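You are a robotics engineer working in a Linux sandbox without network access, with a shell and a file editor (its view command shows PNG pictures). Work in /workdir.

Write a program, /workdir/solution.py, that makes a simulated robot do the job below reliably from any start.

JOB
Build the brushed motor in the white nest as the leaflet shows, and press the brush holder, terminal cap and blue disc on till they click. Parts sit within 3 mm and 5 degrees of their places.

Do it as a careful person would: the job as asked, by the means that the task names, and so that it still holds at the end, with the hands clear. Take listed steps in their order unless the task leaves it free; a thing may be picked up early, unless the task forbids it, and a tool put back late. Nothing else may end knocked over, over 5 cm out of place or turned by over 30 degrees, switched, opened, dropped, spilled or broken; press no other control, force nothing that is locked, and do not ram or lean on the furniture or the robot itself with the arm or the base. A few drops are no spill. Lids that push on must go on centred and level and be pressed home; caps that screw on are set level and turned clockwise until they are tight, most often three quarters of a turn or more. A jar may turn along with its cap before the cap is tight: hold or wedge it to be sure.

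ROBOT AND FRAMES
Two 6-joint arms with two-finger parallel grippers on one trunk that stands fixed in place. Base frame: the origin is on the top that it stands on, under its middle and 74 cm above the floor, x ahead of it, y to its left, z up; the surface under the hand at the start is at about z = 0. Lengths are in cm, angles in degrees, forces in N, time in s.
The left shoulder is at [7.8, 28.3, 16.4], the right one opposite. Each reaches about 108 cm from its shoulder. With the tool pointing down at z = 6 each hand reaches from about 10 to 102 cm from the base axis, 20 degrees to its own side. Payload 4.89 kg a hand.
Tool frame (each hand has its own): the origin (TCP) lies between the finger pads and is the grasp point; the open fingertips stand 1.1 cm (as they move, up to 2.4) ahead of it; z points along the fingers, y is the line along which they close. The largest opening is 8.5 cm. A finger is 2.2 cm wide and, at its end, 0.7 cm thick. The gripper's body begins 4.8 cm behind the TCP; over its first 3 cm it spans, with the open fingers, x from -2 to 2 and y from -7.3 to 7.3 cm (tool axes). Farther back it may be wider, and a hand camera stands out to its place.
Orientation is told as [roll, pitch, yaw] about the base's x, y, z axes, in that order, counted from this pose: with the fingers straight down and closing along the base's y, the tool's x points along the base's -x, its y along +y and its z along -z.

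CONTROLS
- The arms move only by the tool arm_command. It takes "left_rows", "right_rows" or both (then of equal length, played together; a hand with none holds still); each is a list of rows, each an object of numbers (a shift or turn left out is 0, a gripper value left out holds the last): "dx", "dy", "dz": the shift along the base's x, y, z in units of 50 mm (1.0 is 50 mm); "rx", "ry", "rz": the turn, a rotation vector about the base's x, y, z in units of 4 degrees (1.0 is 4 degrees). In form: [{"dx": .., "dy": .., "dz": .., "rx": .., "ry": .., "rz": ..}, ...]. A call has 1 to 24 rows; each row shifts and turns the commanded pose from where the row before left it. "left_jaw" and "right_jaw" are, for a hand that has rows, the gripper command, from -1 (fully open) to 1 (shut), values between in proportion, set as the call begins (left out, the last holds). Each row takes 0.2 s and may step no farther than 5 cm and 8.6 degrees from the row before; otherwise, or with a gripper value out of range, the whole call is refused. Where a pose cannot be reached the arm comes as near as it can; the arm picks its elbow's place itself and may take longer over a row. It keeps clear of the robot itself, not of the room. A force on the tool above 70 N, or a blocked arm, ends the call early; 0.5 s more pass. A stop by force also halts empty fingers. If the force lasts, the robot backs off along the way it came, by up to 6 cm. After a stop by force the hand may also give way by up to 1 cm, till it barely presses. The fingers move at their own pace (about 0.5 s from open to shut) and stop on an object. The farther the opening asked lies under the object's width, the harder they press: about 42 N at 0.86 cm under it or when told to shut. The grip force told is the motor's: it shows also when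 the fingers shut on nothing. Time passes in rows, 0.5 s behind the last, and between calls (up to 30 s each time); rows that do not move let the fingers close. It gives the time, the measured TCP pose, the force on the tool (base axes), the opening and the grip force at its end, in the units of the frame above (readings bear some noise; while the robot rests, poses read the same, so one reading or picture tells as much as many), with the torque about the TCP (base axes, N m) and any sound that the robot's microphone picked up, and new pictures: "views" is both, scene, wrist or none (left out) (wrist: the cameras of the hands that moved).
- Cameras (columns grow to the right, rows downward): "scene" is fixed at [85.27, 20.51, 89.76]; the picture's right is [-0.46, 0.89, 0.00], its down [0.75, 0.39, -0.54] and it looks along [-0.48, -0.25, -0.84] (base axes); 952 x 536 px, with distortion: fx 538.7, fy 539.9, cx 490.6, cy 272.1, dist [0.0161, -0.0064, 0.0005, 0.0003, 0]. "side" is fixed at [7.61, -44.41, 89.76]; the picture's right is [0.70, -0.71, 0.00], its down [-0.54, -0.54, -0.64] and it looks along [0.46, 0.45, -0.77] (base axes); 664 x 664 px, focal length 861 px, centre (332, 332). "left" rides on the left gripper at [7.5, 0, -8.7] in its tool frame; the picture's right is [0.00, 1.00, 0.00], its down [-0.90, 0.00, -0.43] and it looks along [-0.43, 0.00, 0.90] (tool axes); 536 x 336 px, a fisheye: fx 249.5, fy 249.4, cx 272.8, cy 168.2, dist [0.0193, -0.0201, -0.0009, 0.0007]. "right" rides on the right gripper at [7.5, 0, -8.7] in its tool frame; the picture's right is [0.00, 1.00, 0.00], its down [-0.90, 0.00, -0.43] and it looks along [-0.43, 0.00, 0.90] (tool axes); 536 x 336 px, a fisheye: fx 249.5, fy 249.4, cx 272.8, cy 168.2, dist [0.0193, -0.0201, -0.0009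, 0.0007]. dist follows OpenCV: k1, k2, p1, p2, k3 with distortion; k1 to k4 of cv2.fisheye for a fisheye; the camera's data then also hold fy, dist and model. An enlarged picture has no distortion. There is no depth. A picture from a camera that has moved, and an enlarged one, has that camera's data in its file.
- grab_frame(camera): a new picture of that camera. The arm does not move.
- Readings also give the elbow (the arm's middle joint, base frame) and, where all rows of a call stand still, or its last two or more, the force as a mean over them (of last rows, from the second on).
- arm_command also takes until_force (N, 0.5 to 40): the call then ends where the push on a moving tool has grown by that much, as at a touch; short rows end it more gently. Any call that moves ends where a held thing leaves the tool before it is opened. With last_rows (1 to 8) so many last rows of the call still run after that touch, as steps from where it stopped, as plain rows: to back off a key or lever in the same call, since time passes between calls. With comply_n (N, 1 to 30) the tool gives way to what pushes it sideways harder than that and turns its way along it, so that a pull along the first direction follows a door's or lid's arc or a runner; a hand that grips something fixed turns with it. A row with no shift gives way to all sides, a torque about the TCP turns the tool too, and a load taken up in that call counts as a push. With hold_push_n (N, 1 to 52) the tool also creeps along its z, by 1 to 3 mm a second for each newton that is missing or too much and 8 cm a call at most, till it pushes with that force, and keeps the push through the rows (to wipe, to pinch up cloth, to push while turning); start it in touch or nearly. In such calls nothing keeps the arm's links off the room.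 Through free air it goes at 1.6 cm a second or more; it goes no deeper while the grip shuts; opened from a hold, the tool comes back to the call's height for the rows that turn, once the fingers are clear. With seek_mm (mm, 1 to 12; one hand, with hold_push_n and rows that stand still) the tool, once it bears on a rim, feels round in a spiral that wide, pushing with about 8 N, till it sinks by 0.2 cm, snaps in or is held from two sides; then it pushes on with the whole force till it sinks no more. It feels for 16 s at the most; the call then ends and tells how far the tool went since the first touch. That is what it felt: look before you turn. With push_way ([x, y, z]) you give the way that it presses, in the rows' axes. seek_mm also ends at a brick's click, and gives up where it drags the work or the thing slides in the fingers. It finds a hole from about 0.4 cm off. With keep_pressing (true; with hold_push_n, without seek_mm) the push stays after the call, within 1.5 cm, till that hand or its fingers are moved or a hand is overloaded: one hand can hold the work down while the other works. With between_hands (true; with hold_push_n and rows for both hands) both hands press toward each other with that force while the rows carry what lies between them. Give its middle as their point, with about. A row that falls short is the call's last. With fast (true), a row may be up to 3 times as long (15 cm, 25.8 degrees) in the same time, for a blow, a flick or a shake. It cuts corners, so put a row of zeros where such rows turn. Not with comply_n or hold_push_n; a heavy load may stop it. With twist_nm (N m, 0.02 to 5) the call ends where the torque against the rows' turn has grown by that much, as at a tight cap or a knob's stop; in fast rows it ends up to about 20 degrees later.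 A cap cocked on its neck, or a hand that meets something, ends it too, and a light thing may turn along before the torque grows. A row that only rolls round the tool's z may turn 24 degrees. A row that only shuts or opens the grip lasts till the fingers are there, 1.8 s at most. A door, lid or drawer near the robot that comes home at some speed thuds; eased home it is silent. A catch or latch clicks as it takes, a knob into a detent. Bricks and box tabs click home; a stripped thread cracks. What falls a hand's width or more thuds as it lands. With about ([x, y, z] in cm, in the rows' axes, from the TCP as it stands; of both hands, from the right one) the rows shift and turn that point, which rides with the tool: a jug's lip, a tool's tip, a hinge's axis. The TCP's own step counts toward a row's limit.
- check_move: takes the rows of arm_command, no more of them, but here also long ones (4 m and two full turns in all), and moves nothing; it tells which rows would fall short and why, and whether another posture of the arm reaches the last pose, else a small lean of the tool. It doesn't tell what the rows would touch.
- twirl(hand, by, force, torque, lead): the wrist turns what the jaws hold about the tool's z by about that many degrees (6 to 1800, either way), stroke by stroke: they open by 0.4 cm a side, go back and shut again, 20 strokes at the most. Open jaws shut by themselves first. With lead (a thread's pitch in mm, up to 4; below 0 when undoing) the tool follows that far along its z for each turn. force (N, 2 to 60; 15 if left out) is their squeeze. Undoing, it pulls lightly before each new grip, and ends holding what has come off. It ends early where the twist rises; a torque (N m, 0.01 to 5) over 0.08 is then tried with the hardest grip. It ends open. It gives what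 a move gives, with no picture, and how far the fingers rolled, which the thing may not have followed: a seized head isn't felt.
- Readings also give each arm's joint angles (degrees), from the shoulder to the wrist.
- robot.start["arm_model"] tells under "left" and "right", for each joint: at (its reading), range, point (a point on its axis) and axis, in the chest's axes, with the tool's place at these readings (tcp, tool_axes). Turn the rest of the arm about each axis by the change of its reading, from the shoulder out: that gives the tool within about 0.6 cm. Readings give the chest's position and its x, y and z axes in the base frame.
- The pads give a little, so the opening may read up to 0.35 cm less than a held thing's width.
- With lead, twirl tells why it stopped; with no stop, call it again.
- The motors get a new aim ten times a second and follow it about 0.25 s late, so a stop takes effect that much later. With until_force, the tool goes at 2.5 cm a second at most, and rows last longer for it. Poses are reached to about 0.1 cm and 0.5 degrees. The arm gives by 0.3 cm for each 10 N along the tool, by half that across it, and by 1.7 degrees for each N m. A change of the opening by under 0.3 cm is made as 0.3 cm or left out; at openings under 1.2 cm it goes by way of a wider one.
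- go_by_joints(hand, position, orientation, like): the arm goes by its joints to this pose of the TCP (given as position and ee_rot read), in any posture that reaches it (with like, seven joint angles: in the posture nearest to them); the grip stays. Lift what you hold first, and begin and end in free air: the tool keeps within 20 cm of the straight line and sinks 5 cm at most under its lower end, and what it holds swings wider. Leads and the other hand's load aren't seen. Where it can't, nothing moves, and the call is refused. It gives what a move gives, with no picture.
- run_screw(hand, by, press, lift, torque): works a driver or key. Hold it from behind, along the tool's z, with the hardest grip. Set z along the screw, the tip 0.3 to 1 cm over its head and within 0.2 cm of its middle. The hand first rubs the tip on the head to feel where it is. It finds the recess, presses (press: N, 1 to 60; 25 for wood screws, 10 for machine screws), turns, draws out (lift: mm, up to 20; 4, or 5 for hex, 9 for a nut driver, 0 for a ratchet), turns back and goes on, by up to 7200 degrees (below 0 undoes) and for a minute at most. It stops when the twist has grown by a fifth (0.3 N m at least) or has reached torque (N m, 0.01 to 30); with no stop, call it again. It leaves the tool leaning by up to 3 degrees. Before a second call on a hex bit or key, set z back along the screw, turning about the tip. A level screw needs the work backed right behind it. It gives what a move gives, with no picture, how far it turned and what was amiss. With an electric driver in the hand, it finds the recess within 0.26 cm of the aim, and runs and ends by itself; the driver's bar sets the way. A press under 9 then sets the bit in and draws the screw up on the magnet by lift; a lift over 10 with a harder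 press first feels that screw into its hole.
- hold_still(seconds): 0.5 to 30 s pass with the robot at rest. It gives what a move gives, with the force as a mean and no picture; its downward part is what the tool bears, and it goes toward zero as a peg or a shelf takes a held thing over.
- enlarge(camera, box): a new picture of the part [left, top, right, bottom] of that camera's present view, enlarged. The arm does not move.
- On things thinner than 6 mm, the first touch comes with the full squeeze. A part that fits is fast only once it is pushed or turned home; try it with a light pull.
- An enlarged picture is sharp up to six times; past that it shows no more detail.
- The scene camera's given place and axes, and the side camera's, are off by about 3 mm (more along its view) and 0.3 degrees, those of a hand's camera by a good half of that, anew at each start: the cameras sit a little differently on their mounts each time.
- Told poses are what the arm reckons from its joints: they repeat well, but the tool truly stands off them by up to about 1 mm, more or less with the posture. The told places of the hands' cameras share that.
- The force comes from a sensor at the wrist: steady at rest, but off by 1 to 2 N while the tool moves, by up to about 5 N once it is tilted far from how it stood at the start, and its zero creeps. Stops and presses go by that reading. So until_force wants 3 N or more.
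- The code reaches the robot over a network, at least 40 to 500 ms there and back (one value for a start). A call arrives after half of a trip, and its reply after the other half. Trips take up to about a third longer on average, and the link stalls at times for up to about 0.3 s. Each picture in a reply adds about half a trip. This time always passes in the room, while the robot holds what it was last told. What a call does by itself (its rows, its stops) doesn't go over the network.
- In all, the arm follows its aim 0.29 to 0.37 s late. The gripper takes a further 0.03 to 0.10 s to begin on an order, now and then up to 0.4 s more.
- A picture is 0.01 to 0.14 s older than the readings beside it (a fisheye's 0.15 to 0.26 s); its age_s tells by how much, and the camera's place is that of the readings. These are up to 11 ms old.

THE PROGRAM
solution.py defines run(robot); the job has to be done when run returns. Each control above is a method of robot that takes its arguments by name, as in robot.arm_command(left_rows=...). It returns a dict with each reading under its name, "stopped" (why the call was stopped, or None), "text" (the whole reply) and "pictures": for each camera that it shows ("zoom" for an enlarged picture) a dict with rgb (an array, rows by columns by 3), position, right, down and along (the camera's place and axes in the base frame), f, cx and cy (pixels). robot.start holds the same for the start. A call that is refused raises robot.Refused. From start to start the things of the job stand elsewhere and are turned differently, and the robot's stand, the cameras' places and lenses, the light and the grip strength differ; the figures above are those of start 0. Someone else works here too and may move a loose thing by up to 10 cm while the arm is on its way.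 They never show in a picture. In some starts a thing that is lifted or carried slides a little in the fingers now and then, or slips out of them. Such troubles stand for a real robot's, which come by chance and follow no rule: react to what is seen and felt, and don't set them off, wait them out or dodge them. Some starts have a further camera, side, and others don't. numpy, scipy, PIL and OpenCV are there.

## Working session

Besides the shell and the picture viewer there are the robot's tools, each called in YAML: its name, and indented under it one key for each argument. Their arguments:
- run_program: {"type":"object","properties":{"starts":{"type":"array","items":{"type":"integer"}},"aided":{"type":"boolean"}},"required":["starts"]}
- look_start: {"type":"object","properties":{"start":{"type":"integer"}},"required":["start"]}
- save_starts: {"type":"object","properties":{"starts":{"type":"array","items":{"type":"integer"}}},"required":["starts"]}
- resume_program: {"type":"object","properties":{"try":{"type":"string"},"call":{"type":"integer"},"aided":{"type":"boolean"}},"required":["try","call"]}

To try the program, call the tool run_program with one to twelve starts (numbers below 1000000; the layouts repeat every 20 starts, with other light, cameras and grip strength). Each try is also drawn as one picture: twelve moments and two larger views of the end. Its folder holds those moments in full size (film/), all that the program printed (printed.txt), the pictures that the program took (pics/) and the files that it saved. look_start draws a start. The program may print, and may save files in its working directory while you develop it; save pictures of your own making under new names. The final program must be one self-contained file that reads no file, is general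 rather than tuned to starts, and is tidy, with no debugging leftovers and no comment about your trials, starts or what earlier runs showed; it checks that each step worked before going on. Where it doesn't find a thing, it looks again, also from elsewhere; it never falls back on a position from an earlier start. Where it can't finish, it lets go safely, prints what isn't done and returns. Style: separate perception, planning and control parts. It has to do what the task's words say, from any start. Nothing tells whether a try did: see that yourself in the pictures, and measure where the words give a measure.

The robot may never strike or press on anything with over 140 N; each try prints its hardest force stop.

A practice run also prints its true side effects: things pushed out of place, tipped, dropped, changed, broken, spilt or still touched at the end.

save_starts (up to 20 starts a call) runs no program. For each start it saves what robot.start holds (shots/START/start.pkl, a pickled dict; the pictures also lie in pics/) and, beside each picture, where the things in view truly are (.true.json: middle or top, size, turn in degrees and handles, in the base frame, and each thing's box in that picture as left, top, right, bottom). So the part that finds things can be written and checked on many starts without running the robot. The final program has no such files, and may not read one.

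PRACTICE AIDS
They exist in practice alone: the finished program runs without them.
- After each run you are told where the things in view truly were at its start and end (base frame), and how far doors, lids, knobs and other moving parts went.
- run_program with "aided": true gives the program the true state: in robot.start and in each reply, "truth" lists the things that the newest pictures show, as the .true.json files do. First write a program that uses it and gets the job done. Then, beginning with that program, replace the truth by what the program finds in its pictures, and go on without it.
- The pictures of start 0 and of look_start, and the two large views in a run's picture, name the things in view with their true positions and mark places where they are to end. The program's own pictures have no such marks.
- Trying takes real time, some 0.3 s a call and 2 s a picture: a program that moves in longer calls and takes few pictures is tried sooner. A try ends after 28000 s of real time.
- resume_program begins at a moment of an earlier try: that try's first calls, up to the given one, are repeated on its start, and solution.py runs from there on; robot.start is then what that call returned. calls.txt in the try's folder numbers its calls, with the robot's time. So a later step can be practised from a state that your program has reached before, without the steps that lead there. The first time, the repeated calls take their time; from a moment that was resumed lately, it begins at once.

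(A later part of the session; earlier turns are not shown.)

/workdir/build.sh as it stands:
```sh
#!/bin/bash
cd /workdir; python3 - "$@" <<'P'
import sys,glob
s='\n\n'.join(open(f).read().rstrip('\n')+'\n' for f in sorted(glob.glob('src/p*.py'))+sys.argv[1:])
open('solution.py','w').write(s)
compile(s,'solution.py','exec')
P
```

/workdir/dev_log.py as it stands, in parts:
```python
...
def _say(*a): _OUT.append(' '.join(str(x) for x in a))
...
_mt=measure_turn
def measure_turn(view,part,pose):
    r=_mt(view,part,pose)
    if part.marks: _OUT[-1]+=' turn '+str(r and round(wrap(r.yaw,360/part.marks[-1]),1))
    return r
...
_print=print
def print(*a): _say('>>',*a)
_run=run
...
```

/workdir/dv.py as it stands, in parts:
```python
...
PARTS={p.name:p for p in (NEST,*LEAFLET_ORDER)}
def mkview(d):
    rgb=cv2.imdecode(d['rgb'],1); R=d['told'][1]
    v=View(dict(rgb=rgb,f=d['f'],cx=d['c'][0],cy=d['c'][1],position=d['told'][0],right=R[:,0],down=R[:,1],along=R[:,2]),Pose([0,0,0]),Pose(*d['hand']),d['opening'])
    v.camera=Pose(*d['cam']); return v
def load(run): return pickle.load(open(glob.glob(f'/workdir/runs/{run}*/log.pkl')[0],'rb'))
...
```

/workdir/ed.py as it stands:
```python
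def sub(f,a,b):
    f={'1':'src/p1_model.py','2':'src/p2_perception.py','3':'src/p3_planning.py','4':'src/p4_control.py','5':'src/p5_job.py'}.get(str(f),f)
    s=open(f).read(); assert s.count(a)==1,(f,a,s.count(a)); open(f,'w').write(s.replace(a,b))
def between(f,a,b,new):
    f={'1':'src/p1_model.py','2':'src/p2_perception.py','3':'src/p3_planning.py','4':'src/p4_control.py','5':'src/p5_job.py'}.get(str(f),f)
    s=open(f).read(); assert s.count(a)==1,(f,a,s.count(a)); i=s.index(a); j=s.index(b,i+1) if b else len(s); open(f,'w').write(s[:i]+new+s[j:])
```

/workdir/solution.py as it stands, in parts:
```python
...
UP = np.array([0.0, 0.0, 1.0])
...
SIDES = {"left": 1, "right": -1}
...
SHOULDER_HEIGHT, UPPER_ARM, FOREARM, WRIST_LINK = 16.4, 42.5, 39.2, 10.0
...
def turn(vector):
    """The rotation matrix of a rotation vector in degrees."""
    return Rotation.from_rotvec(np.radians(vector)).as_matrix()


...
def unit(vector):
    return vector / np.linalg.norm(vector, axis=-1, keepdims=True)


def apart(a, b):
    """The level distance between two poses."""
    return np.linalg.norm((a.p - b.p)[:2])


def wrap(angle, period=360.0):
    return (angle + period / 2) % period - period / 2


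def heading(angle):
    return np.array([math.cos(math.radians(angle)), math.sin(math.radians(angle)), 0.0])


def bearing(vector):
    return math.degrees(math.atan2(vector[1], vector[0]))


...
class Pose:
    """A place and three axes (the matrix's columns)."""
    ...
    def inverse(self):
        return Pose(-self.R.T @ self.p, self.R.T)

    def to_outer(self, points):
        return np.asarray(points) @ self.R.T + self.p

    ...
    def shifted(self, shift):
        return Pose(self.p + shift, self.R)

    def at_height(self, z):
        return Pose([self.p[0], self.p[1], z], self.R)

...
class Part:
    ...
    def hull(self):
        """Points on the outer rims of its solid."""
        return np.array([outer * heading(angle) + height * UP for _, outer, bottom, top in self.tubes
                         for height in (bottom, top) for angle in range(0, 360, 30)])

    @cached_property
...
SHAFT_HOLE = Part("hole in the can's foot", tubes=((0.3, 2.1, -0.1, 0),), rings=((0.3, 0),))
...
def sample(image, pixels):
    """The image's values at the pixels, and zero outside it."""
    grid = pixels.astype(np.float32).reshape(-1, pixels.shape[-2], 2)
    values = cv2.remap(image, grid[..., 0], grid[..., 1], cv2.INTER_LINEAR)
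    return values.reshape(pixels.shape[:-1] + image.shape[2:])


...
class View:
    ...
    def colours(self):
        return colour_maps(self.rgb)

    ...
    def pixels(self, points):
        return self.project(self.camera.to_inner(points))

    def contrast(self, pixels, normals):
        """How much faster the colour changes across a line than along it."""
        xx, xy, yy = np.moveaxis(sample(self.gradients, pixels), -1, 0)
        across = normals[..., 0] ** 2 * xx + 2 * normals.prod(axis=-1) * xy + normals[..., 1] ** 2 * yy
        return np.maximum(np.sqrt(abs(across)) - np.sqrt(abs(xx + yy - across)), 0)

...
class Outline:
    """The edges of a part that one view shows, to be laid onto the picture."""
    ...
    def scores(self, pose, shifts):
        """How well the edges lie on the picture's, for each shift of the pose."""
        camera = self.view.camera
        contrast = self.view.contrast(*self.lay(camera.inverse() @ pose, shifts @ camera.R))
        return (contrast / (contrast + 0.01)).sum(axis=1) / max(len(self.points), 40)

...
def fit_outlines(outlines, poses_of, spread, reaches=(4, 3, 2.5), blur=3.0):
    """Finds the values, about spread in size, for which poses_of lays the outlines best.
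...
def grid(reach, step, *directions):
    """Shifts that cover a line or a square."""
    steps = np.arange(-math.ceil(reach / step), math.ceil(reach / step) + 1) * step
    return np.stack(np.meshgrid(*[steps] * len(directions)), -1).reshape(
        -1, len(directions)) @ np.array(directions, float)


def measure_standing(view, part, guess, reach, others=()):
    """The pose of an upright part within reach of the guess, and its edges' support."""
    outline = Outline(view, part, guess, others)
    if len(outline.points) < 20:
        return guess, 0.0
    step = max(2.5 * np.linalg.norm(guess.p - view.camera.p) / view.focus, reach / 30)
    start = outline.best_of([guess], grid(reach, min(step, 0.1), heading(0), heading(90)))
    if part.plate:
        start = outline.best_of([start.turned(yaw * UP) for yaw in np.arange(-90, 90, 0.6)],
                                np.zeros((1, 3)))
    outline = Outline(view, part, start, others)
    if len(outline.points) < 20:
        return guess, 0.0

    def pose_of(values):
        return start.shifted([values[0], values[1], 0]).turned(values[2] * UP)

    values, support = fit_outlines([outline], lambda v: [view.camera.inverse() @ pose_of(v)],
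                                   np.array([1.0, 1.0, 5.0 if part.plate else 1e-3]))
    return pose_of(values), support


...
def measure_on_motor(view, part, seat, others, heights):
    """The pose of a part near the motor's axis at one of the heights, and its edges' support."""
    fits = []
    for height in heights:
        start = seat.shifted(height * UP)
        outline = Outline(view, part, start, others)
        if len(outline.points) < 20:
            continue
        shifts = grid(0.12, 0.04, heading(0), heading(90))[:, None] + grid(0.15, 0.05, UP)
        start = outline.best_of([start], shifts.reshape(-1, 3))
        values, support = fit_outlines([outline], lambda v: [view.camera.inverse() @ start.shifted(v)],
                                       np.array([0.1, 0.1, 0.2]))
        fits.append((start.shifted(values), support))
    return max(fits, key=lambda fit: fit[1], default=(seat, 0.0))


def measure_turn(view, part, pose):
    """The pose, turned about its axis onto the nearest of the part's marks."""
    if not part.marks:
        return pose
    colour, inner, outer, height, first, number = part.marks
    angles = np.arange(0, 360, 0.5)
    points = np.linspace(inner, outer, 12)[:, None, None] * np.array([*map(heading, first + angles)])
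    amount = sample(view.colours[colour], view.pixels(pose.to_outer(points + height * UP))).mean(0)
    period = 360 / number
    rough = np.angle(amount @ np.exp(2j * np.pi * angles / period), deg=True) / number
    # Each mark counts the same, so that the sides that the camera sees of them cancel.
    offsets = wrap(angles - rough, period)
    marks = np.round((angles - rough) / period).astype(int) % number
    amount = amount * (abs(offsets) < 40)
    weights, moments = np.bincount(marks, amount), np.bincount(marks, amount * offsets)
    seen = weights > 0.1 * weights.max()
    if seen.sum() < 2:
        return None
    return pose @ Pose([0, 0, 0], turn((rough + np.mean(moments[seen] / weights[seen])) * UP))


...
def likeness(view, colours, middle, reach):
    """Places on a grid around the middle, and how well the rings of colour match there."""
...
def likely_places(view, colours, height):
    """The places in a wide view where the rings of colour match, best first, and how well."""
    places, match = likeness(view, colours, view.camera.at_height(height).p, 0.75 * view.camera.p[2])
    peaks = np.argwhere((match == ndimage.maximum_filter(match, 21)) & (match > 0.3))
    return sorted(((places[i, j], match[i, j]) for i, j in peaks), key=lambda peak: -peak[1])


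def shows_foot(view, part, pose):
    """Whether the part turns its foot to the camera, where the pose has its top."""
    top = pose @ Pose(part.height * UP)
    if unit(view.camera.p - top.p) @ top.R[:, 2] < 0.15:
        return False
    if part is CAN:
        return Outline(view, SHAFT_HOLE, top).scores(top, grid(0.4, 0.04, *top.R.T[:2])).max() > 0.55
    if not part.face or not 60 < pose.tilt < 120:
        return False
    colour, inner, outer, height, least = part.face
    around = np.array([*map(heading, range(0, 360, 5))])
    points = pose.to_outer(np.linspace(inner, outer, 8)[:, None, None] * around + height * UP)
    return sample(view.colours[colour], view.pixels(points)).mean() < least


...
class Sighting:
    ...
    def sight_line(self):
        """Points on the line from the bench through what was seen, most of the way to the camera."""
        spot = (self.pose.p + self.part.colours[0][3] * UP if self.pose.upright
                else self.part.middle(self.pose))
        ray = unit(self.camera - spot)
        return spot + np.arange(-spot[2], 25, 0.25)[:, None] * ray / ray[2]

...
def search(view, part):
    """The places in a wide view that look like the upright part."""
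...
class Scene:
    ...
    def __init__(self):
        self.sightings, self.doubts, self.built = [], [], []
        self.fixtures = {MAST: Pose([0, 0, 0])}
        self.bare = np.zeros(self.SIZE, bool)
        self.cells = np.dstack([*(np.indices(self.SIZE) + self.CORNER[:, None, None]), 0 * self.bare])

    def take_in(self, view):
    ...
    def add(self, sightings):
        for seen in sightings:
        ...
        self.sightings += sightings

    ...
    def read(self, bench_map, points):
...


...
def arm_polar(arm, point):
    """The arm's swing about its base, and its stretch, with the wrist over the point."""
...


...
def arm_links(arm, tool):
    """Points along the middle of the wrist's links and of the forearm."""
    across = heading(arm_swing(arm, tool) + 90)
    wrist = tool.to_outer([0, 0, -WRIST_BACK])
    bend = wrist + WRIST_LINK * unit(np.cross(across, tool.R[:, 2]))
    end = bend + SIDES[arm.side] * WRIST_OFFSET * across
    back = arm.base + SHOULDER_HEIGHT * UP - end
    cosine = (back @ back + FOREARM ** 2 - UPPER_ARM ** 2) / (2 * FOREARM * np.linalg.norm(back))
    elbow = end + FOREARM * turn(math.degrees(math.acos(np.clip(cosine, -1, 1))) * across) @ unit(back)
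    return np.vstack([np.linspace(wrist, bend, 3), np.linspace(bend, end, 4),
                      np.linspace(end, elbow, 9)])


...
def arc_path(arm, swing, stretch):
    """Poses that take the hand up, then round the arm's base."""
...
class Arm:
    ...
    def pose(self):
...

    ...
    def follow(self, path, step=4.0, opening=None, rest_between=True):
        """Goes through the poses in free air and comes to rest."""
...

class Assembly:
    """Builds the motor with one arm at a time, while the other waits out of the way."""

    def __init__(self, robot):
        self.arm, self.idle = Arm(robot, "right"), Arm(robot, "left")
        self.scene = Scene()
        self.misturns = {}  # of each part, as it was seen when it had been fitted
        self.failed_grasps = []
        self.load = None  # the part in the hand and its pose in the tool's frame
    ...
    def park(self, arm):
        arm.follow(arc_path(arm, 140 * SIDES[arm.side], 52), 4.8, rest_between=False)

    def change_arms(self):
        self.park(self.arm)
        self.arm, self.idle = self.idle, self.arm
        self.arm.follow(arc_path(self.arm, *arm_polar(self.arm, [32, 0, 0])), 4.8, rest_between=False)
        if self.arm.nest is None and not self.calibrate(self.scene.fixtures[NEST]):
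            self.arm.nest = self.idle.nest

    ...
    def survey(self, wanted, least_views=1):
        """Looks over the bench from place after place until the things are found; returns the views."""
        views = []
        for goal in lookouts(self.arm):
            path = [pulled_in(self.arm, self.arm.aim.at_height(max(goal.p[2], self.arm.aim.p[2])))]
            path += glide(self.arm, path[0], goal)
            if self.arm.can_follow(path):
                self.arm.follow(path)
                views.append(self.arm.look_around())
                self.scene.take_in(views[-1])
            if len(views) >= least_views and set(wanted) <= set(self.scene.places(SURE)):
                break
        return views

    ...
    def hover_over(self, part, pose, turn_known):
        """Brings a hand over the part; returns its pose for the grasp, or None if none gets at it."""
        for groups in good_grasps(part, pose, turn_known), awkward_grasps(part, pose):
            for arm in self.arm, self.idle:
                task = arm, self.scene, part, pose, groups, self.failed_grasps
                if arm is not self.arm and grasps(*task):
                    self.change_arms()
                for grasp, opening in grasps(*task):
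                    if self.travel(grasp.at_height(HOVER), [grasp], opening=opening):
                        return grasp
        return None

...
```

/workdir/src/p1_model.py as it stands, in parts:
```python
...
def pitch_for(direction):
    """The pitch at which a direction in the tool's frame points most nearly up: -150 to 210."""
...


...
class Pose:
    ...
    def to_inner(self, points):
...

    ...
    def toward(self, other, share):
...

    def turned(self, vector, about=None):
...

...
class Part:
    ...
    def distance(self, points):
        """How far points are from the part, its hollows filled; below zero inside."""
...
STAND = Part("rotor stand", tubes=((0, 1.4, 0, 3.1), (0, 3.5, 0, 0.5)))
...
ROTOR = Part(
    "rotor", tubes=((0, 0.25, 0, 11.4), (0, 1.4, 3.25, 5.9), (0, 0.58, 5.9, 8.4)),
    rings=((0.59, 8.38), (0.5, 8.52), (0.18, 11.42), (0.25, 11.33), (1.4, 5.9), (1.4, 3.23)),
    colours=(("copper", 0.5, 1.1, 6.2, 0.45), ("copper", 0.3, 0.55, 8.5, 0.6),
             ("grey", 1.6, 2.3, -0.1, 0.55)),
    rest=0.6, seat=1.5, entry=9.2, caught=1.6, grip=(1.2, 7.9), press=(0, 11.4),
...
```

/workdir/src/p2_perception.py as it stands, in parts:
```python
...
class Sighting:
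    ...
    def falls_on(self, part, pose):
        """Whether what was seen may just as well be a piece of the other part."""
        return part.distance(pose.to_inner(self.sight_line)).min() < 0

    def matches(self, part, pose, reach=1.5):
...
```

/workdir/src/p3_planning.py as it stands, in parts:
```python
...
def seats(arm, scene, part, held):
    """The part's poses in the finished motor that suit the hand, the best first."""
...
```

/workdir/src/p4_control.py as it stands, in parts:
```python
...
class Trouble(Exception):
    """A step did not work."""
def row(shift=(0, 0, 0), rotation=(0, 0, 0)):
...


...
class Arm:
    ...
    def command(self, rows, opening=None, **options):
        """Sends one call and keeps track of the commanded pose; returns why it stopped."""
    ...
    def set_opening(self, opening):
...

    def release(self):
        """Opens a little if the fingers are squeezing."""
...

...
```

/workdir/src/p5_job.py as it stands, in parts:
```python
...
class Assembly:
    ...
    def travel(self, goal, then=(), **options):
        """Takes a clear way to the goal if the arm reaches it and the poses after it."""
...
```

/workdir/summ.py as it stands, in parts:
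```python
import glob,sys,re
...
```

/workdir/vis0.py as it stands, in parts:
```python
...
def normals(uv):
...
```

```bash
cd /workdir && cat > e12.py <<'E'
from ed import *
sub(1,'''        return np.array([outer * heading(angle) + height * UP for _, outer, bottom, top in self.tubes
                         for height in (bottom, top) for angle in range(0, 360, 30)])
''','''        return np.vstack([outer * circle(30) + height * UP
                          for _, outer, bottom, top in self.tubes for height in (bottom, top)])
''')
sub(1,'''def bearing(''','''def circle(step, first=0.0):
    """Level directions all round, step degrees apart."""
    return np.array([heading(first + angle) for angle in np.arange(0, 360, step)])


def bearing(''')
sub(2,'''        across = normals[..., 0] ** 2 * xx + 2 * normals.prod(axis=-1) * xy + normals[..., 1] ** 2 * yy
''','''        x, y = np.moveaxis(normals, -1, 0)
        across = x * x * xx + 2 * x * y * xy + y * y * yy
''')
sub(2,'''        values, support = fit_outlines([outline], lambda v: [view.camera.inverse() @ start.shifted(v)],
                                       np.array([0.1, 0.1, 0.2]))
''','''        values, support = fit_outlines(
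            [outline], lambda v: [view.camera.inverse() @ start.shifted(v)],
            np.array([0.1, 0.1, 0.2]))
''')
sub(2,'''    points = np.linspace(inner, outer, 12)[:, None, None] * np.array([*map(heading, first + angles)])
    amount = sample(view.colours[colour], view.pixels(pose.to_outer(points + height * UP))).mean(0)
''','''    amount = ring_colour(view, pose, colour, inner, outer, height, first)
''')
sub(2,'''def measure_turn(''','''def ring_colour(view, pose, colour, inner, outer, height, first=0.0):
    """How much of the colour a ring about the pose's axis shows, for each half degree."""
    points = np.linspace(inner, outer, 12)[:, None, None] * circle(0.5, first) + height * UP
    return sample(view.colours[colour], view.pixels(pose.to_outer(points))).mean(axis=0)


def measure_turn(''')
sub(2,'''    places, match = likeness(view, colours, view.camera.at_height(height).p, 0.75 * view.camera.p[2])
''','''    reach = 0.75 * view.camera.p[2]
    places, match = likeness(view, colours, view.camera.at_height(height).p, reach)
''')
sub(2,'''        return Outline(view, SHAFT_HOLE, top).scores(top, grid(0.4, 0.04, *top.R.T[:2])).max() > 0.55
''','''        shifts = grid(0.4, 0.04, top.R[:, 0], top.R[:, 1])
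        return Outline(view, SHAFT_HOLE, top).scores(top, shifts).max() > 0.55
''')
sub(2,'''    colour, inner, outer, height, least = part.face
    around = np.array([*map(heading, range(0, 360, 5))])
    points = pose.to_outer(np.linspace(inner, outer, 8)[:, None, None] * around + height * UP)
    return sample(view.colours[colour], view.pixels(points)).mean() < least
''','''    *ring, least = part.face
    return ring_colour(view, pose, *ring).mean() < least
''')
sub(2,"""Points on the line from the bench through what was seen, most of the way to the camera.""","""Points on the line from the bench through what was seen, toward the camera.""")
sub(2,'''        self.cells = np.dstack([*(np.indices(self.SIZE) + self.CORNER[:, None, None]), 0 * self.bare])
''','''        x, y = np.indices(self.SIZE) + self.CORNER[:, None, None]
        self.cells = np.dstack([x, y, 0 * x])
''')
sub(3,'''    elbow = end + FOREARM * turn(math.degrees(math.acos(np.clip(cosine, -1, 1))) * across) @ unit(back)
''','''    rise = math.degrees(math.acos(np.clip(cosine, -1, 1)))
    elbow = end + FOREARM * turn(rise * across) @ unit(back)
''')
sub(5,'''        self.arm.follow(arc_path(self.arm, *arm_polar(self.arm, [32, 0, 0])), 4.8, rest_between=False)
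''','''        swing_round(self.arm, *arm_polar(self.arm, [32, 0, 0]))
''')
sub(5,'''        arm.follow(arc_path(arm, 140 * SIDES[arm.side], 52), 4.8, rest_between=False)
''','''        swing_round(arm, 140 * SIDES[arm.side], 52)
''')
sub(5,'''class Assembly:''','''def swing_round(arm, swing, stretch):
    arm.follow(arc_path(arm, swing, stretch), step=4.8, rest_between=False)


class Assembly:''')
sub(5,"Looks over the bench from place after place until the things are found; returns the views.","Looks over the bench from place after place till the things are found; returns the views")
sub(5,"Looks over the bench from place after place till the things are found; returns the views","Looks from place after place until the things are found; returns the views.")
sub(5,"Brings a hand over the part; returns its pose for the grasp, or None if none gets at it.","Brings a hand over the part; returns its pose for the grasp, or None if there is none.")
E
python3 e12.py && ./build.sh && awk 'length>100{print FILENAME":"FNR}' src/*.py; python3 - <<'E'
import ast,re,collections
s=open('/workdir/solution.py').read(); t=ast.parse(s)
names=set()
for n in ast.walk(t):
    if isinstance(n,(ast.FunctionDef,ast.ClassDef)): names.add(n.name)
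    if isinstance(n,ast.Name) and isinstance(n.ctx,ast.Store): names.add(n.id)
    if isinstance(n,ast.Attribute) and isinstance(n.ctx,ast.Store): names.add(n.attr)
    if isinstance(n,ast.alias): names.add(n.name)
c=collections.Counter(re.findall(r'\w+',s)); print('used once:',[n for n in names if c[n]<2])
print([k for k in re.findall(r'"(\w+)":',s) if len(re.findall(f'"{k}"',s))<2])
E
python3 - <<'E'
from dv import *
# regression of the turn and top/foot readings on logged views
import re
for run in ('028_start3','023_start3','025_start124'):
    L=load(run); log=open(glob.glob(f'runs/{run}/log.txt')[0]).read(); d=[]
    for i,e in enumerate(L):
        m=re.search(rf'#{i} standing .* turn (\S+)',log)
        if m and m[1]!='None':
            part=PARTS[e['part']]; r=measure_turn(mkview(e['view']),part,Pose(*e['pose'])); d.append(wrap(r.yaw-float(m[1]),360/part.marks[-1]))
    print(run,len(d),np.abs(d).max() if d else None)
E
./build.sh dev_log.py; cp -r src src_030
```

```text
used once: ['numpy', 'run', '__matmul__', '__post_init__']
['fisheye']
028_start3 13 0.04917935521930872
023_start3 0 None
025_start124 6 0.04247417328778624
```

run_program:
  starts: [128,129,130,131,132,133,134,135,142,144,141,147]

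```text
start 128: the program ran to its end; ended at 298 s after 202 calls; force stops 0; side effects: none; picture: runs/030_start128/film.png
truly, at the start (base frame, cm): large motor can middle [27.6, -4.0, 3.0], turned -160.0 degrees; flux sleeve middle [38.5, 20.8, 1.6], turned 160.0 degrees; ferrite magnet ring middle [28.3, 33.3, 1.8], turned 169.0 degrees; large wound rotor middle [37.0, -4.0, 6.3], turned -90.0 degrees; brush holder middle [34.4, -21.7, 0.8], turned -58.0 degrees; terminal cap middle [41.7, 8.8, 0.8], turned 96.0 degrees; speed sensor disc middle [22.9, -13.7, 0.7], turned -43.0 degrees; leaflet middle [58.4, 13.2, 13.3], turned -96.0 degrees; parts bin middle [65.5, -38.0, 3.0], turned -87.0 degrees; parts bin middle [65.5, 58.0, 3.0], turned -93.0 degrees
truly, at the end (base frame, cm): large motor can middle [32.0, 10.0, 6.2], turned -161.0 degrees; flux sleeve middle [32.0, 10.0, 6.0], turned 160.0 degrees; ferrite magnet ring middle [32.0, 10.0, 6.0], turned 151.0 degrees; large wound rotor middle [32.0, 10.0, 7.2], turned -75.0 degrees; brush holder middle [32.0, 10.0, 9.6], turned 90.0 degrees; terminal cap middle [32.0, 10.0, 10.9], turned 90.0 degrees; speed sensor disc middle [32.0, 10.0, 12.6], turned -36.0 degrees; leaflet middle [58.4, 13.2, 13.3], turned -96.0 degrees
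The magnet ring needs another attempt: it was not as it had been seen.

start 129: the program ran to its end; ended at 288 s after 188 calls; force stops 0; side effects: none; picture: runs/030_start129/film.png
truly, at the start (base frame, cm): large motor can middle [27.0, 7.1, 3.0], turned 180.0 degrees; flux sleeve middle [26.1, -12.4, 1.6], turned 13.0 degrees; ferrite magnet ring middle [20.5, -2.4, 1.8], turned 0.0 degrees; large wound rotor middle [42.0, -19.0, 6.3], turned -90.0 degrees; brush holder middle [49.3, 6.8, 0.8], turned -61.0 degrees; terminal cap middle [34.4, -30.6, 0.8], turned -49.0 degrees; speed sensor disc middle [41.6, 9.1, 0.7], turned 57.0 degrees; leaflet middle [66.1, -5.6, 13.3], turned -89.0 degrees; parts bin middle [70.5, 43.0, 3.0], turned -93.0 degrees
truly, at the end (base frame, cm): large motor can middle [37.0, -5.0, 6.2], turned 164.0 degrees; flux sleeve middle [37.0, -5.0, 6.0], turned 14.0 degrees; ferrite magnet ring middle [36.9, -5.0, 6.0], turned -7.0 degrees; large wound rotor middle [36.9, -5.0, 7.2], turned -75.0 degrees; brush holder middle [37.0, -5.0, 9.6], turned -92.0 degrees; terminal cap middle [37.0, -5.0, 10.9], turned 90.0 degrees; speed sensor disc middle [36.9, -5.0, 12.6], turned 56.0 degrees; leaflet middle [66.1, -5.6, 13.3], turned -89.0 degrees

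start 130: the program ran to its end; ended at 657 s after 440 calls; force stops 0; side effects: none; picture: runs/030_start130/film.png
truly, at the start (base frame, cm): large motor can middle [29.4, 21.0, 3.0], turned 166.0 degrees; flux sleeve middle [27.4, 37.0, 1.6], turned -94.0 degrees; ferrite magnet ring middle [12.4, 22.8, 1.8], turned -124.0 degrees; large wound rotor middle [27.0, -4.0, 6.3], turned -90.0 degrees; brush holder middle [32.3, -12.2, 0.8], turned 142.0 degrees; terminal cap middle [21.9, -18.9, 0.8], turned 23.0 degrees; speed sensor disc middle [12.5, 16.0, 0.7], turned -101.0 degrees; leaflet middle [49.2, 10.5, 13.3], turned -91.0 degrees; parts bin middle [55.5, 58.0, 3.0], turned -93.0 degrees
truly, at the end (base frame, cm): large motor can middle [22.0, 10.0, 6.2], turned 165.0 degrees; flux sleeve middle [22.0, 10.0, 6.0], turned -94.0 degrees; ferrite magnet ring middle [22.0, 10.0, 6.0], turned -136.0 degrees; large wound rotor middle [27.0, -4.0, 6.3], turned -91.0 degrees; brush holder middle [32.3, -12.2, 0.8], turned 142.0 degrees; terminal cap middle [21.9, -18.9, 0.8], turned 23.0 degrees; speed sensor disc middle [12.5, 16.0, 0.7], turned -101.0 degrees; leaflet middle [49.2, 10.5, 13.3], turned -91.0 degrees
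The rotor needs another attempt: stopped in row 5 (right hand): the held thing left the tool; the commanded pose is now the measured one. | The rotor needs another attempt: it was not found where a hand can get at it. | The rotor needs another attempt: it was not found where a hand can get at it. | The rotor needs another attempt: it was not found where a hand can get at it. | The rotor needs anot

start 131: the program ran to its end; ended at 480 s after 330 calls; force stops 0; side effects: none; picture: runs/030_start131/film.png
truly, at the start (base frame, cm): large motor can middle [19.3, 20.7, 3.0], turned 100.0 degrees; flux sleeve middle [28.5, 19.2, 1.6], turned -28.0 degrees; ferrite magnet ring middle [28.4, 9.1, 1.8], turned -30.0 degrees; large wound rotor middle [27.0, -14.0, 6.3], turned -90.0 degrees; brush holder middle [2.9, -27.2, 0.8], turned 45.0 degrees; terminal cap middle [-0.8, -12.6, 0.8], turned -83.0 degrees; speed sensor disc middle [12.7, -10.6, 0.7], turned 153.0 degrees; leaflet middle [50.6, 7.6, 13.3], turned -96.0 degrees; parts bin middle [55.5, -48.0, 3.0], turned -87.0 degrees; parts bin middle [55.5, 48.0, 3.0], turned -93.0 degrees
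truly, at the end (base frame, cm): large motor can middle [22.0, -0.1, 6.2], turned 86.0 degrees; flux sleeve middle [22.0, 0.0, 6.0], turned -29.0 degrees; ferrite magnet ring middle [22.0, -0.1, 6.0], turned -30.0 degrees; large wound rotor middle [22.0, -0.1, 7.2], turned -75.0 degrees; brush holder middle [22.0, -0.1, 9.6], turned 89.0 degrees; terminal cap middle [22.0, -0.1, 10.9], turned -90.0 degrees; speed sensor disc middle [22.0, -0.1, 12.6], turned 145.0 degrees; leaflet middle [50.6, 7.6, 13.3], turned -96.0 degrees

start 132: the program ran to its end; ended at 311 s after 206 calls; force stops 0; side effects: none; picture: runs/030_start132/film.png
truly, at the start (base frame, cm): large motor can middle [40.6, 4.0, 3.0], turned 106.0 degrees; flux sleeve middle [32.8, 40.2, 1.6], turned 171.0 degrees; ferrite magnet ring middle [10.6, 14.2, 1.8], turned -136.0 degrees; large wound rotor middle [37.0, -4.0, 6.3], turned -90.0 degrees; brush holder middle [37.2, -12.1, 0.8], turned -48.0 degrees; terminal cap middle [15.9, 6.8, 0.8], turned 68.0 degrees; speed sensor disc middle [22.3, 15.0, 0.7], turned -6.0 degrees; leaflet middle [60.0, 18.1, 13.3], turned -99.0 degrees; parts bin middle [65.5, 58.0, 3.0], turned -93.0 degrees; parts bin middle [65.5, -38.0, 3.0], turned -87.0 degrees
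truly, at the end (base frame, cm): large motor can middle [32.0, 10.0, 6.2], turned 105.0 degrees; flux sleeve middle [32.0, 9.9, 6.0], turned 157.0 degrees; ferrite magnet ring middle [32.0, 10.0, 6.0], turned -134.0 degrees; large wound rotor middle [32.0, 9.9, 7.2], turned -60.0 degrees; brush holder middle [32.0, 10.0, 9.6], turned 90.0 degrees; terminal cap middle [32.0, 10.0, 10.9], turned 90.0 degrees; speed sensor disc middle [32.0, 9.9, 12.6], turned -38.0 degrees; leaflet middle [60.0, 18.1, 13.3], turned -99.0 degrees
The magnet ring needs another attempt: it was not as it had been seen.

start 133: the program ran to its end; ended at 433 s after 263 calls; force stops 0; side effects: none; picture: runs/030_start133/film.png
truly, at the start (base frame, cm): large motor can middle [11.1, 22.3, 3.0], turned -42.0 degrees; flux sleeve middle [19.0, 28.2, 1.6], turned -100.0 degrees; ferrite magnet ring middle [30.6, 7.4, 1.8], turned -50.0 degrees; large wound rotor middle [27.0, 1.0, 6.3], turned -90.0 degrees; brush holder middle [12.1, 4.1, 0.8], turned 130.0 degrees; terminal cap middle [13.2, -4.6, 0.8], turned 33.0 degrees; speed sensor disc middle [25.2, -14.5, 0.7], turned -126.0 degrees; parts bin middle [55.5, 63.0, 3.0], turned -93.0 degrees; leaflet middle [49.1, 20.1, 13.3], turned -100.0 degrees; parts bin middle [55.5, -33.0, 3.0], turned -87.0 degrees
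truly, at the end (base frame, cm): large motor can middle [22.0, 15.0, 6.2], turned -52.0 degrees; flux sleeve middle [22.0, 15.0, 6.0], turned -115.0 degrees; ferrite magnet ring middle [22.0, 15.0, 6.0], turned -38.0 degrees; large wound rotor middle [21.9, 15.0, 7.2], turned -78.0 degrees; brush holder middle [22.0, 15.0, 9.6], turned 89.0 degrees; terminal cap middle [22.0, 15.0, 10.9], turned -91.0 degrees; speed sensor disc middle [21.9, 15.0, 12.6], turned -106.0 degrees; leaflet middle [49.1, 20.1, 13.3], turned -100.0 degrees
The rotor needs another attempt: stopped in row 5 (right hand): the held thing left the tool; the commanded pose is now the measured one. | The rotor needs another attempt: stopped in row 5 (right hand): the held thing left the tool; the commanded pose is now the measured one.

start 134: the program ran to its end; ended at 298 s after 203 calls; force stops 0; side effects: none; picture: runs/030_start134/film.png
truly, at the start (base frame, cm): large motor can middle [33.7, 5.7, 3.0], turned 13.0 degrees; flux sleeve middle [10.6, 28.1, 1.6], turned -157.0 degrees; ferrite magnet ring middle [25.9, 36.9, 1.8], turned -106.0 degrees; large wound rotor middle [27.0, 1.0, 6.3], turned -90.0 degrees; brush holder middle [33.9, 16.6, 0.8], turned 64.0 degrees; terminal cap middle [18.4, 4.0, 0.8], turned 14.0 degrees; speed sensor disc middle [19.1, -10.8, 0.7], turned -46.0 degrees; leaflet middle [50.3, 18.5, 13.3], turned -84.0 degrees; parts bin middle [55.5, 63.0, 3.0], turned -93.0 degrees
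truly, at the end (base frame, cm): large motor can middle [22.0, 15.0, 6.2], turned 13.0 degrees; flux sleeve middle [22.0, 15.0, 6.0], turned -171.0 degrees; ferrite magnet ring middle [21.9, 15.0, 6.0], turned -110.0 degrees; large wound rotor middle [22.0, 14.9, 7.2], turned -75.0 degrees; brush holder middle [22.0, 15.0, 9.6], turned 90.0 degrees; terminal cap middle [22.0, 15.0, 10.9], turned 90.0 degrees; speed sensor disc middle [22.0, 14.9, 12.6], turned -36.0 degrees; leaflet middle [50.3, 18.5, 13.3], turned -84.0 degrees

start 135: the program ran to its end; ended at 375 s after 251 calls; force stops 0; side effects: none; picture: runs/030_start135/film.png
truly, at the start (base frame, cm): large motor can middle [14.9, 24.0, 3.0], turned -66.0 degrees; flux sleeve middle [23.2, 22.0, 1.6], turned -145.0 degrees; ferrite magnet ring middle [9.0, -9.2, 1.8], turned 69.0 degrees; large wound rotor middle [17.0, -9.0, 6.3], turned -90.0 degrees; brush holder middle [20.0, -19.7, 0.8], turned 93.0 degrees; terminal cap middle [25.1, -27.6, 0.8], turned -164.0 degrees; speed sensor disc middle [0.0, 11.7, 0.7], turned -19.0 degrees; parts bin middle [45.5, 53.0, 3.0], turned -93.0 degrees; leaflet middle [39.4, 16.0, 13.3], turned -91.0 degrees; parts bin middle [45.5, -43.0, 3.0], turned -87.0 degrees
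truly, at the end (base frame, cm): large motor can middle [12.0, 5.0, 6.2], turned -66.0 degrees; flux sleeve middle [12.0, 5.0, 6.0], turned -145.0 degrees; ferrite magnet ring middle [12.0, 5.1, 6.0], turned 82.0 degrees; large wound rotor middle [12.0, 5.1, 7.2], turned -60.0 degrees; brush holder middle [12.0, 5.0, 9.6], turned 89.0 degrees; terminal cap middle [12.0, 5.0, 10.9], turned 90.0 degrees; speed sensor disc middle [12.0, 5.1, 12.6], turned -2.0 degrees; leaflet middle [39.4, 16.0, 13.3], turned -91.0 degrees

start 142: the program ran to its end; ended at 330 s after 198 calls; force stops 0; side effects: none; picture: runs/030_start142/film.png
truly, at the start (base frame, cm): large motor can middle [20.3, 19.0, 3.0], turned 128.0 degrees; flux sleeve middle [10.7, 14.9, 1.6], turned -15.0 degrees; ferrite magnet ring middle [25.7, 31.6, 1.8], turned 60.0 degrees; large wound rotor middle [22.0, -9.0, 6.3], turned -90.0 degrees; brush holder middle [27.6, -1.9, 0.8], turned 37.0 degrees; terminal cap middle [22.6, -19.1, 0.8], turned -46.0 degrees; speed sensor disc middle [14.3, -5.1, 0.7], turned 23.0 degrees; parts bin middle [50.5, 53.0, 3.0], turned -93.0 degrees; leaflet middle [43.4, 4.2, 13.3], turned -93.0 degrees
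truly, at the end (base frame, cm): large motor can middle [17.0, 5.0, 6.2], turned 113.0 degrees; flux sleeve middle [17.0, 5.0, 6.0], turned -30.0 degrees; ferrite magnet ring middle [17.0, 5.0, 6.0], turned 60.0 degrees; large wound rotor middle [17.0, 4.9, 7.2], turned -74.0 degrees; brush holder middle [17.0, 5.0, 9.6], turned 90.0 degrees; terminal cap middle [17.0, 5.0, 10.9], turned -90.0 degrees; speed sensor disc middle [17.0, 4.9, 12.6], turned 36.0 degrees; leaflet middle [43.4, 4.2, 13.3], turned -93.0 degrees
The terminal cap needs another attempt: it was not as it had been seen.

start 144: the program ran to its end; ended at 316 s after 189 calls; force stops 0; side effects: none; picture: runs/030_start144/film.png
truly, at the start (base frame, cm): large motor can middle [26.0, -11.2, 3.0], turned -36.0 degrees; flux sleeve middle [24.4, 6.9, 1.6], turned -175.0 degrees; ferrite magnet ring middle [25.3, 15.1, 1.8], turned 26.0 degrees; large wound rotor middle [42.0, -19.0, 6.3], turned -90.0 degrees; brush holder middle [40.0, 7.2, 0.8], turned -88.0 degrees; terminal cap middle [47.9, -9.6, 0.8], turned 118.0 degrees; speed sensor disc middle [9.4, -17.6, 0.7], turned -30.0 degrees; leaflet middle [62.5, -8.0, 13.3], turned -89.0 degrees; parts bin middle [70.5, -53.0, 3.0], turned -87.0 degrees; parts bin middle [70.5, 43.0, 3.0], turned -93.0 degrees
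truly, at the end (base frame, cm): large motor can middle [37.0, -5.0, 6.2], turned -36.0 degrees; flux sleeve middle [37.0, -5.0, 6.0], turned 170.0 degrees; ferrite magnet ring middle [37.0, -5.0, 6.0], turned -4.0 degrees; large wound rotor middle [36.9, -5.1, 7.2], turned -75.0 degrees; brush holder middle [37.0, -5.0, 9.6], turned -92.0 degrees; terminal cap middle [37.0, -5.0, 10.9], turned 91.0 degrees; speed sensor disc middle [36.9, -5.1, 12.6], turned -36.0 degrees; leaflet middle [62.5, -8.0, 13.3], turned -89.0 degrees

start 141: the program ran to its end; ended at 270 s after 195 calls; force stops 0; side effects: none; picture: runs/030_start141/film.png
truly, at the start (base frame, cm): large motor can middle [29.6, 18.9, 3.0], turned -96.0 degrees; flux sleeve middle [2.3, 19.4, 1.6], turned 63.0 degrees; ferrite magnet ring middle [19.2, 3.9, 1.8], turned -146.0 degrees; large wound rotor middle [27.0, 1.0, 6.3], turned -90.0 degrees; brush holder middle [11.0, -4.1, 0.8], turned 175.0 degrees; terminal cap middle [24.2, -7.8, 0.8], turned -169.0 degrees; speed sensor disc middle [32.5, 11.5, 0.7], turned -118.0 degrees; leaflet middle [49.9, 7.2, 13.3], turned -84.0 degrees; parts bin middle [55.5, 63.0, 3.0], turned -93.0 degrees; parts bin middle [55.5, -33.0, 3.0], turned -87.0 degrees
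truly, at the end (base frame, cm): large motor can middle [22.0, 15.0, 6.2], turned -96.0 degrees; flux sleeve middle [22.0, 15.0, 6.0], turned 48.0 degrees; ferrite magnet ring middle [22.0, 14.9, 6.0], turned -129.0 degrees; large wound rotor middle [22.0, 14.9, 7.2], turned -75.0 degrees; brush holder middle [22.0, 15.0, 9.6], turned 90.0 degrees; terminal cap middle [22.0, 15.0, 10.9], turned -90.0 degrees; speed sensor disc middle [22.0, 14.9, 12.6], turned -107.0 degrees; leaflet middle [49.9, 7.2, 13.3], turned -84.0 degrees
The flux sleeve needs another attempt: it was not as it had been seen.

start 147: the program ran to its end; ended at 387 s after 256 calls; force stops 0; side effects: none; picture: runs/030_start147/film.png
truly, at the start (base frame, cm): large motor can middle [43.6, -7.8, 3.0], turned -126.0 degrees; flux sleeve middle [31.7, 10.2, 1.6], turned 94.0 degrees; ferrite magnet ring middle [35.9, 17.5, 1.8], turned 162.0 degrees; large wound rotor middle [42.0, -19.0, 6.3], turned -90.0 degrees; brush holder middle [13.5, 1.8, 0.8], turned -6.0 degrees; terminal cap middle [27.7, -34.2, 0.8], turned -85.0 degrees; speed sensor disc middle [25.4, 6.7, 0.7], turned -38.0 degrees; leaflet middle [63.2, 1.8, 13.3], turned -74.0 degrees; parts bin middle [70.5, 43.0, 3.0], turned -93.0 degrees; parts bin middle [70.5, -53.0, 3.0], turned -87.0 degrees
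truly, at the end (base frame, cm): large motor can middle [37.0, -5.0, 6.2], turned -125.0 degrees; flux sleeve middle [37.0, -5.0, 6.0], turned 79.0 degrees; ferrite magnet ring middle [37.0, -5.0, 6.0], turned 145.0 degrees; large wound rotor middle [36.9, -5.0, 7.2], turned -74.0 degrees; brush holder middle [37.0, -5.0, 9.6], turned -92.0 degrees; terminal cap middle [37.0, -5.0, 10.9], turned -90.0 degrees; speed sensor disc middle [36.9, -5.0, 12.6], turned -36.0 degrees; leaflet middle [63.2, 1.8, 13.3], turned -74.0 degrees
```

```bash
cd /workdir && grep -v "on_motor.*sup 0\.[0-3]" runs/030_start130/log.txt | awk '/standing rotor/{f=1} f' | cut -c1-170 | head -50; python3 summ.py 030
```

```text
#20 standing rotor [26.87 -4.01 0.60] d [-0.11 0.15 0.00] rot [0.0 0.0 0.0] sup 0.74 like 0.98
#21 standing rotor [26.87 -4.01 0.60] d [0.00 0.00 0.00] rot [0.0 0.0 0.0] sup 0.71 like 0.98
   t140 r [26.87 -4.03 10.86] yaw 45 o 2.72 F [-0.3 1.2 -0.0] {'until_force': 5} 
   t141 r [26.87 -4.03 10.87] yaw 45 o 1.2 F [-0.3 0.7 1.0]  
#22 held rotor [0.02 0.02 10.16] d [0.03 -0.04 -0.11] rot [0.6 -0.5 0.0] sup 0.75 
   t143 r [26.86 -4.02 20.12] yaw 45 o 0.0 F [-0.1 0.6 0.4]  stopped in row 5 (right hand): the held thing left the tool; the commanded pose is now the
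>> The rotor needs another attempt: stopped in row 5 (right hand): the held thing left the tool; the commanded pose is now the measured one.
#23 wide [27 -4 20]
#28 wide [42 -18 34]
#29 wide [42 18 34]
#30 wide [22 20 34]
#31 wide [24 -14 34]
#32 wide [32 0 34]
#33 wide [40 -36 34]
#34 wide [34 31 34]
#35 wide [58 -20 34]
#36 wide [56 18 34]
  found 0.80@[27 -4]t0 0.75@[27 -4]t0 0.66@[27 -4]t0 0.62@[27 -4]t0 0.58@[27 -4]t0 0.40@[30 -8]t89 0.14@[21 11]t0
#37 fallen rotor [29.8 -7.6 1.4] t89 y107 -> None sup 0.15
#38 wide [30 -8 18]
>> The rotor needs another attempt: it was not found where a hand can get at it.
#39 wide [30 -8 18]
#44 wide [42 -18 34]
#45 wide [42 18 34]
#46 wide [22 20 34]
#47 wide [24 -14 34]
#48 wide [32 0 34]
#49 wide [40 -36 34]
#50 wide [34 31 34]
#51 wide [58 -20 34]
#52 wide [56 18 34]
  found 0.80@[27 -4]t0 0.75@[27 -4]t0 0.70@[27 -4]t0 0.66@[27 -4]t0 0.62@[27 -4]t0 0.59@[27 -4]t0 0.58@[27 -4]t0 0.55@[27 -4]t0
#53 fallen rotor [29.6 -9.3 1.4] t90 y-64 -> None sup 0.18
#54 wide [30 -10 18]
>> The rotor needs another attempt: it was not found where a hand can get at it.
#55 wide [30 -10 18]
#60 wide [42 -18 34]
#61 wide [42 18 34]
#62 wide [22 20 34]
#63 wide [24 -14 34]
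#64 wide [32 0 34]
#65 wide [40 -36 34]
#66 wide [34 31 34]
#67 wide [58 -20 34]
#68 wide [56 18 34]
  found 0.80@[27 -4]t0 0.75@[27 -4]t0 0.72@[27 -4]t0 0.70@[27 -4]t0 0.66@[27 -4]t0 0.62@[27 -4]t0 0.59@[27 -4]t0 0.58@[27 -4]t0
>> The rotor needs another attempt: it was not found where a hand can get at it.
#69 wide [56 18 34]
#74 wide [42 -18 34]
#75 wide [42 18 34]
128 seek 0 snap 25 30 15 turn -89.9 89.0 -89.7 -0.4 -89.5 held 0.78 mot 0.7 cal 1 wide 5 thud 0 real 1079 
129 seek 1 snap 25 35 35 turn 89.2 89.6 2.0 89.7 held 0.72 mot 0.66 cal 1 wide 4 thud 0 real 1051 
130 seek 0 snap turn held 0.75 mot 0.18 cal 1 wide 97 thud 0 real 1685 
131 seek 1 snap 45 25 35 turn -89.8 -89.8 1.2 -89.6 held 0.73 mot 0.64 cal 2 wide 12 thud 0 real 1546 [('blue', ('[0.04 0.01 -0.04]', '[0.2 2.0 -0.0]'))]
132 seek 0 snap 25 25 45 turn 89.9 -89.5 -1.9 -89.5 held 0.7 mot 0.63 cal 1 wide 8 thud 0 real 1112 
133 seek 1 snap 25 30 25 turn 89.3 89.5 89.8 2.0 89.8 held 0.71 mot 0.19 cal 1 wide 13 thud 0 real 1403 [('terminal', ('[-0.02 -0.00 0.32]', '[0.2 -0.5 0.0]'))]
134 seek 0 snap 25 15 35 turn 89.4 86.3 -89.8 0.3 -89.6 held 0.72 mot 0.69 cal 1 wide 4 thud 0 real 1125 [('terminal', ('[-0.01 0.01 -0.39]', '[0.0 0.1 0.0]'))]
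135 seek 0 snap 25 25 35 turn -89.9 -89.7 -1.6 -90.0 held 0.68 mot 0.56 cal 2 wide 4 thud 0 real 1204 
141 seek 1 snap 25 25 35 turn 89.9 89.8 0.8 90.0 held 0.72 mot 0.68 cal 1 wide 5 thud 0 real 1045 
142 seek 1 snap 45 35 45 turn -90.0 -89.2 -0.3 -89.4 held 0.7 mot 0.64 cal 1 wide 5 thud 0 real 1152 
144 seek 0 snap 25 25 45 turn 88.8 -89.1 0.0 -89.0 held 0.62 mot 0.48 cal 1 wide 4 thud 0 real 1165 [('rotor', ('[0.02 -0.07 -0.18]', '[0.4 -0.7 0.0]'))]
147 seek 1 snap 35 25 35 turn 89.6 90.0 -0.1 -89.9 held 0.72 mot 0.67 cal 2 wide 4 thud 0 real 1320 
```

```bash
cd /workdir && python3 - <<'E'
from ed import *
sub(2,'''        return part.distance(pose.to_inner(self.sight_line)).min() < 0
''','''        if self.part is ROTOR and part is STAND:
            return False
        return part.distance(pose.to_inner(self.sight_line)).min() < 0
''')
E
cat > dev_fall.py <<'E'
# experiment: each part is let fall once at a random point of its way to the nest
_carry=Assembly.carry; _DONE=set(); _RNG=[]
def _fall(self):
    part,held=self.load; arm=self.arm
    if not _RNG: _RNG.append(np.random.default_rng(int(abs(arm.robot.start['right_position'][0]*100))+SEED))
    rng=_RNG[0]
    if part in _DONE or held.tilt<170: return _carry(self)
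    _DONE.add(part)
    seat=seats(arm,self.scene,part,held)[0]; goal=seat@Pose((part.entry+1-part.seat)*UP)@held.inverse()
    u=rng.uniform()
    if u<.15: t=arm.aim.shifted(rng.uniform(1,6)*UP); arm.follow([t])
    else:
        t=arm.aim.at_height(goal.p[2]).toward(goal,rng.uniform(0,.85)).shifted(UP)
        if not self.travel(t,step=3.0): return _carry(self)
        arm.follow([t.turned(rng.uniform(-14,14)*t.R[:,1])])
    arm.release(); arm.command([row()]*6); arm.set_opening(0); self.load=None
    _say('DROP',part.name,f'{apart(t,arm.nest):.1f} from nest, z {t.p[2]:.0f}'); raise Trouble('dropped')
Assembly.carry=_fall
_gr=Assembly.grip
def _grip(self,part,pose):
    _gr(self,part,pose); _say('  grasp',part.name,f'tilt {pose.tilt:.0f} lean {pitch_for(self.arm.aim.R[2]):.0f} need {pitch_for(self.load[1].R[:,2]):.0f}')
Assembly.grip=_grip
def print(*a):
    _say('>>',*a)
    if 'Stopped' in a[0] or 'built' in a[0]: _print(*a)
def run(robot):
    try: _run(robot)
    finally: open('log.txt','w').write('\n'.join(_OUT)+'\n'); _pk.dump(_LOG,open('log.pkl','wb'))
SEED=1
E
cat > fs.sh <<'E'
#!/bin/bash
# compact story of a fall experiment
for d in $(ls -d runs/$1_start* | sort -V); do echo -n "${d#*start}: "; grep ">>\|grasp \|DROP" $d/log.txt | grep -v "dropped\|Not done\|tilt 0 lean -\?0 " | sed -E 's/>> The .* needs another attempt: /!/; s/; the commanded.*//; s/stopped in row.*left the tool/SLIP/; s/  grasp [a-z ]*tilt /t/; s/ lean /L/; s/ need.*//; s/DROP /|/; s/ from nest.*//; s/it was not found where.*/NF/; s/it was not as it had.*/MOVED/; s/(flux |ring|brush |terminal |blue )//' | cut -c1-60 | tr '\n' ' ' | cut -c1-600; echo; done
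E
chmod +x fs.sh; ./build.sh dev_log.py dev_fall.py
```

```text
(no output)
```

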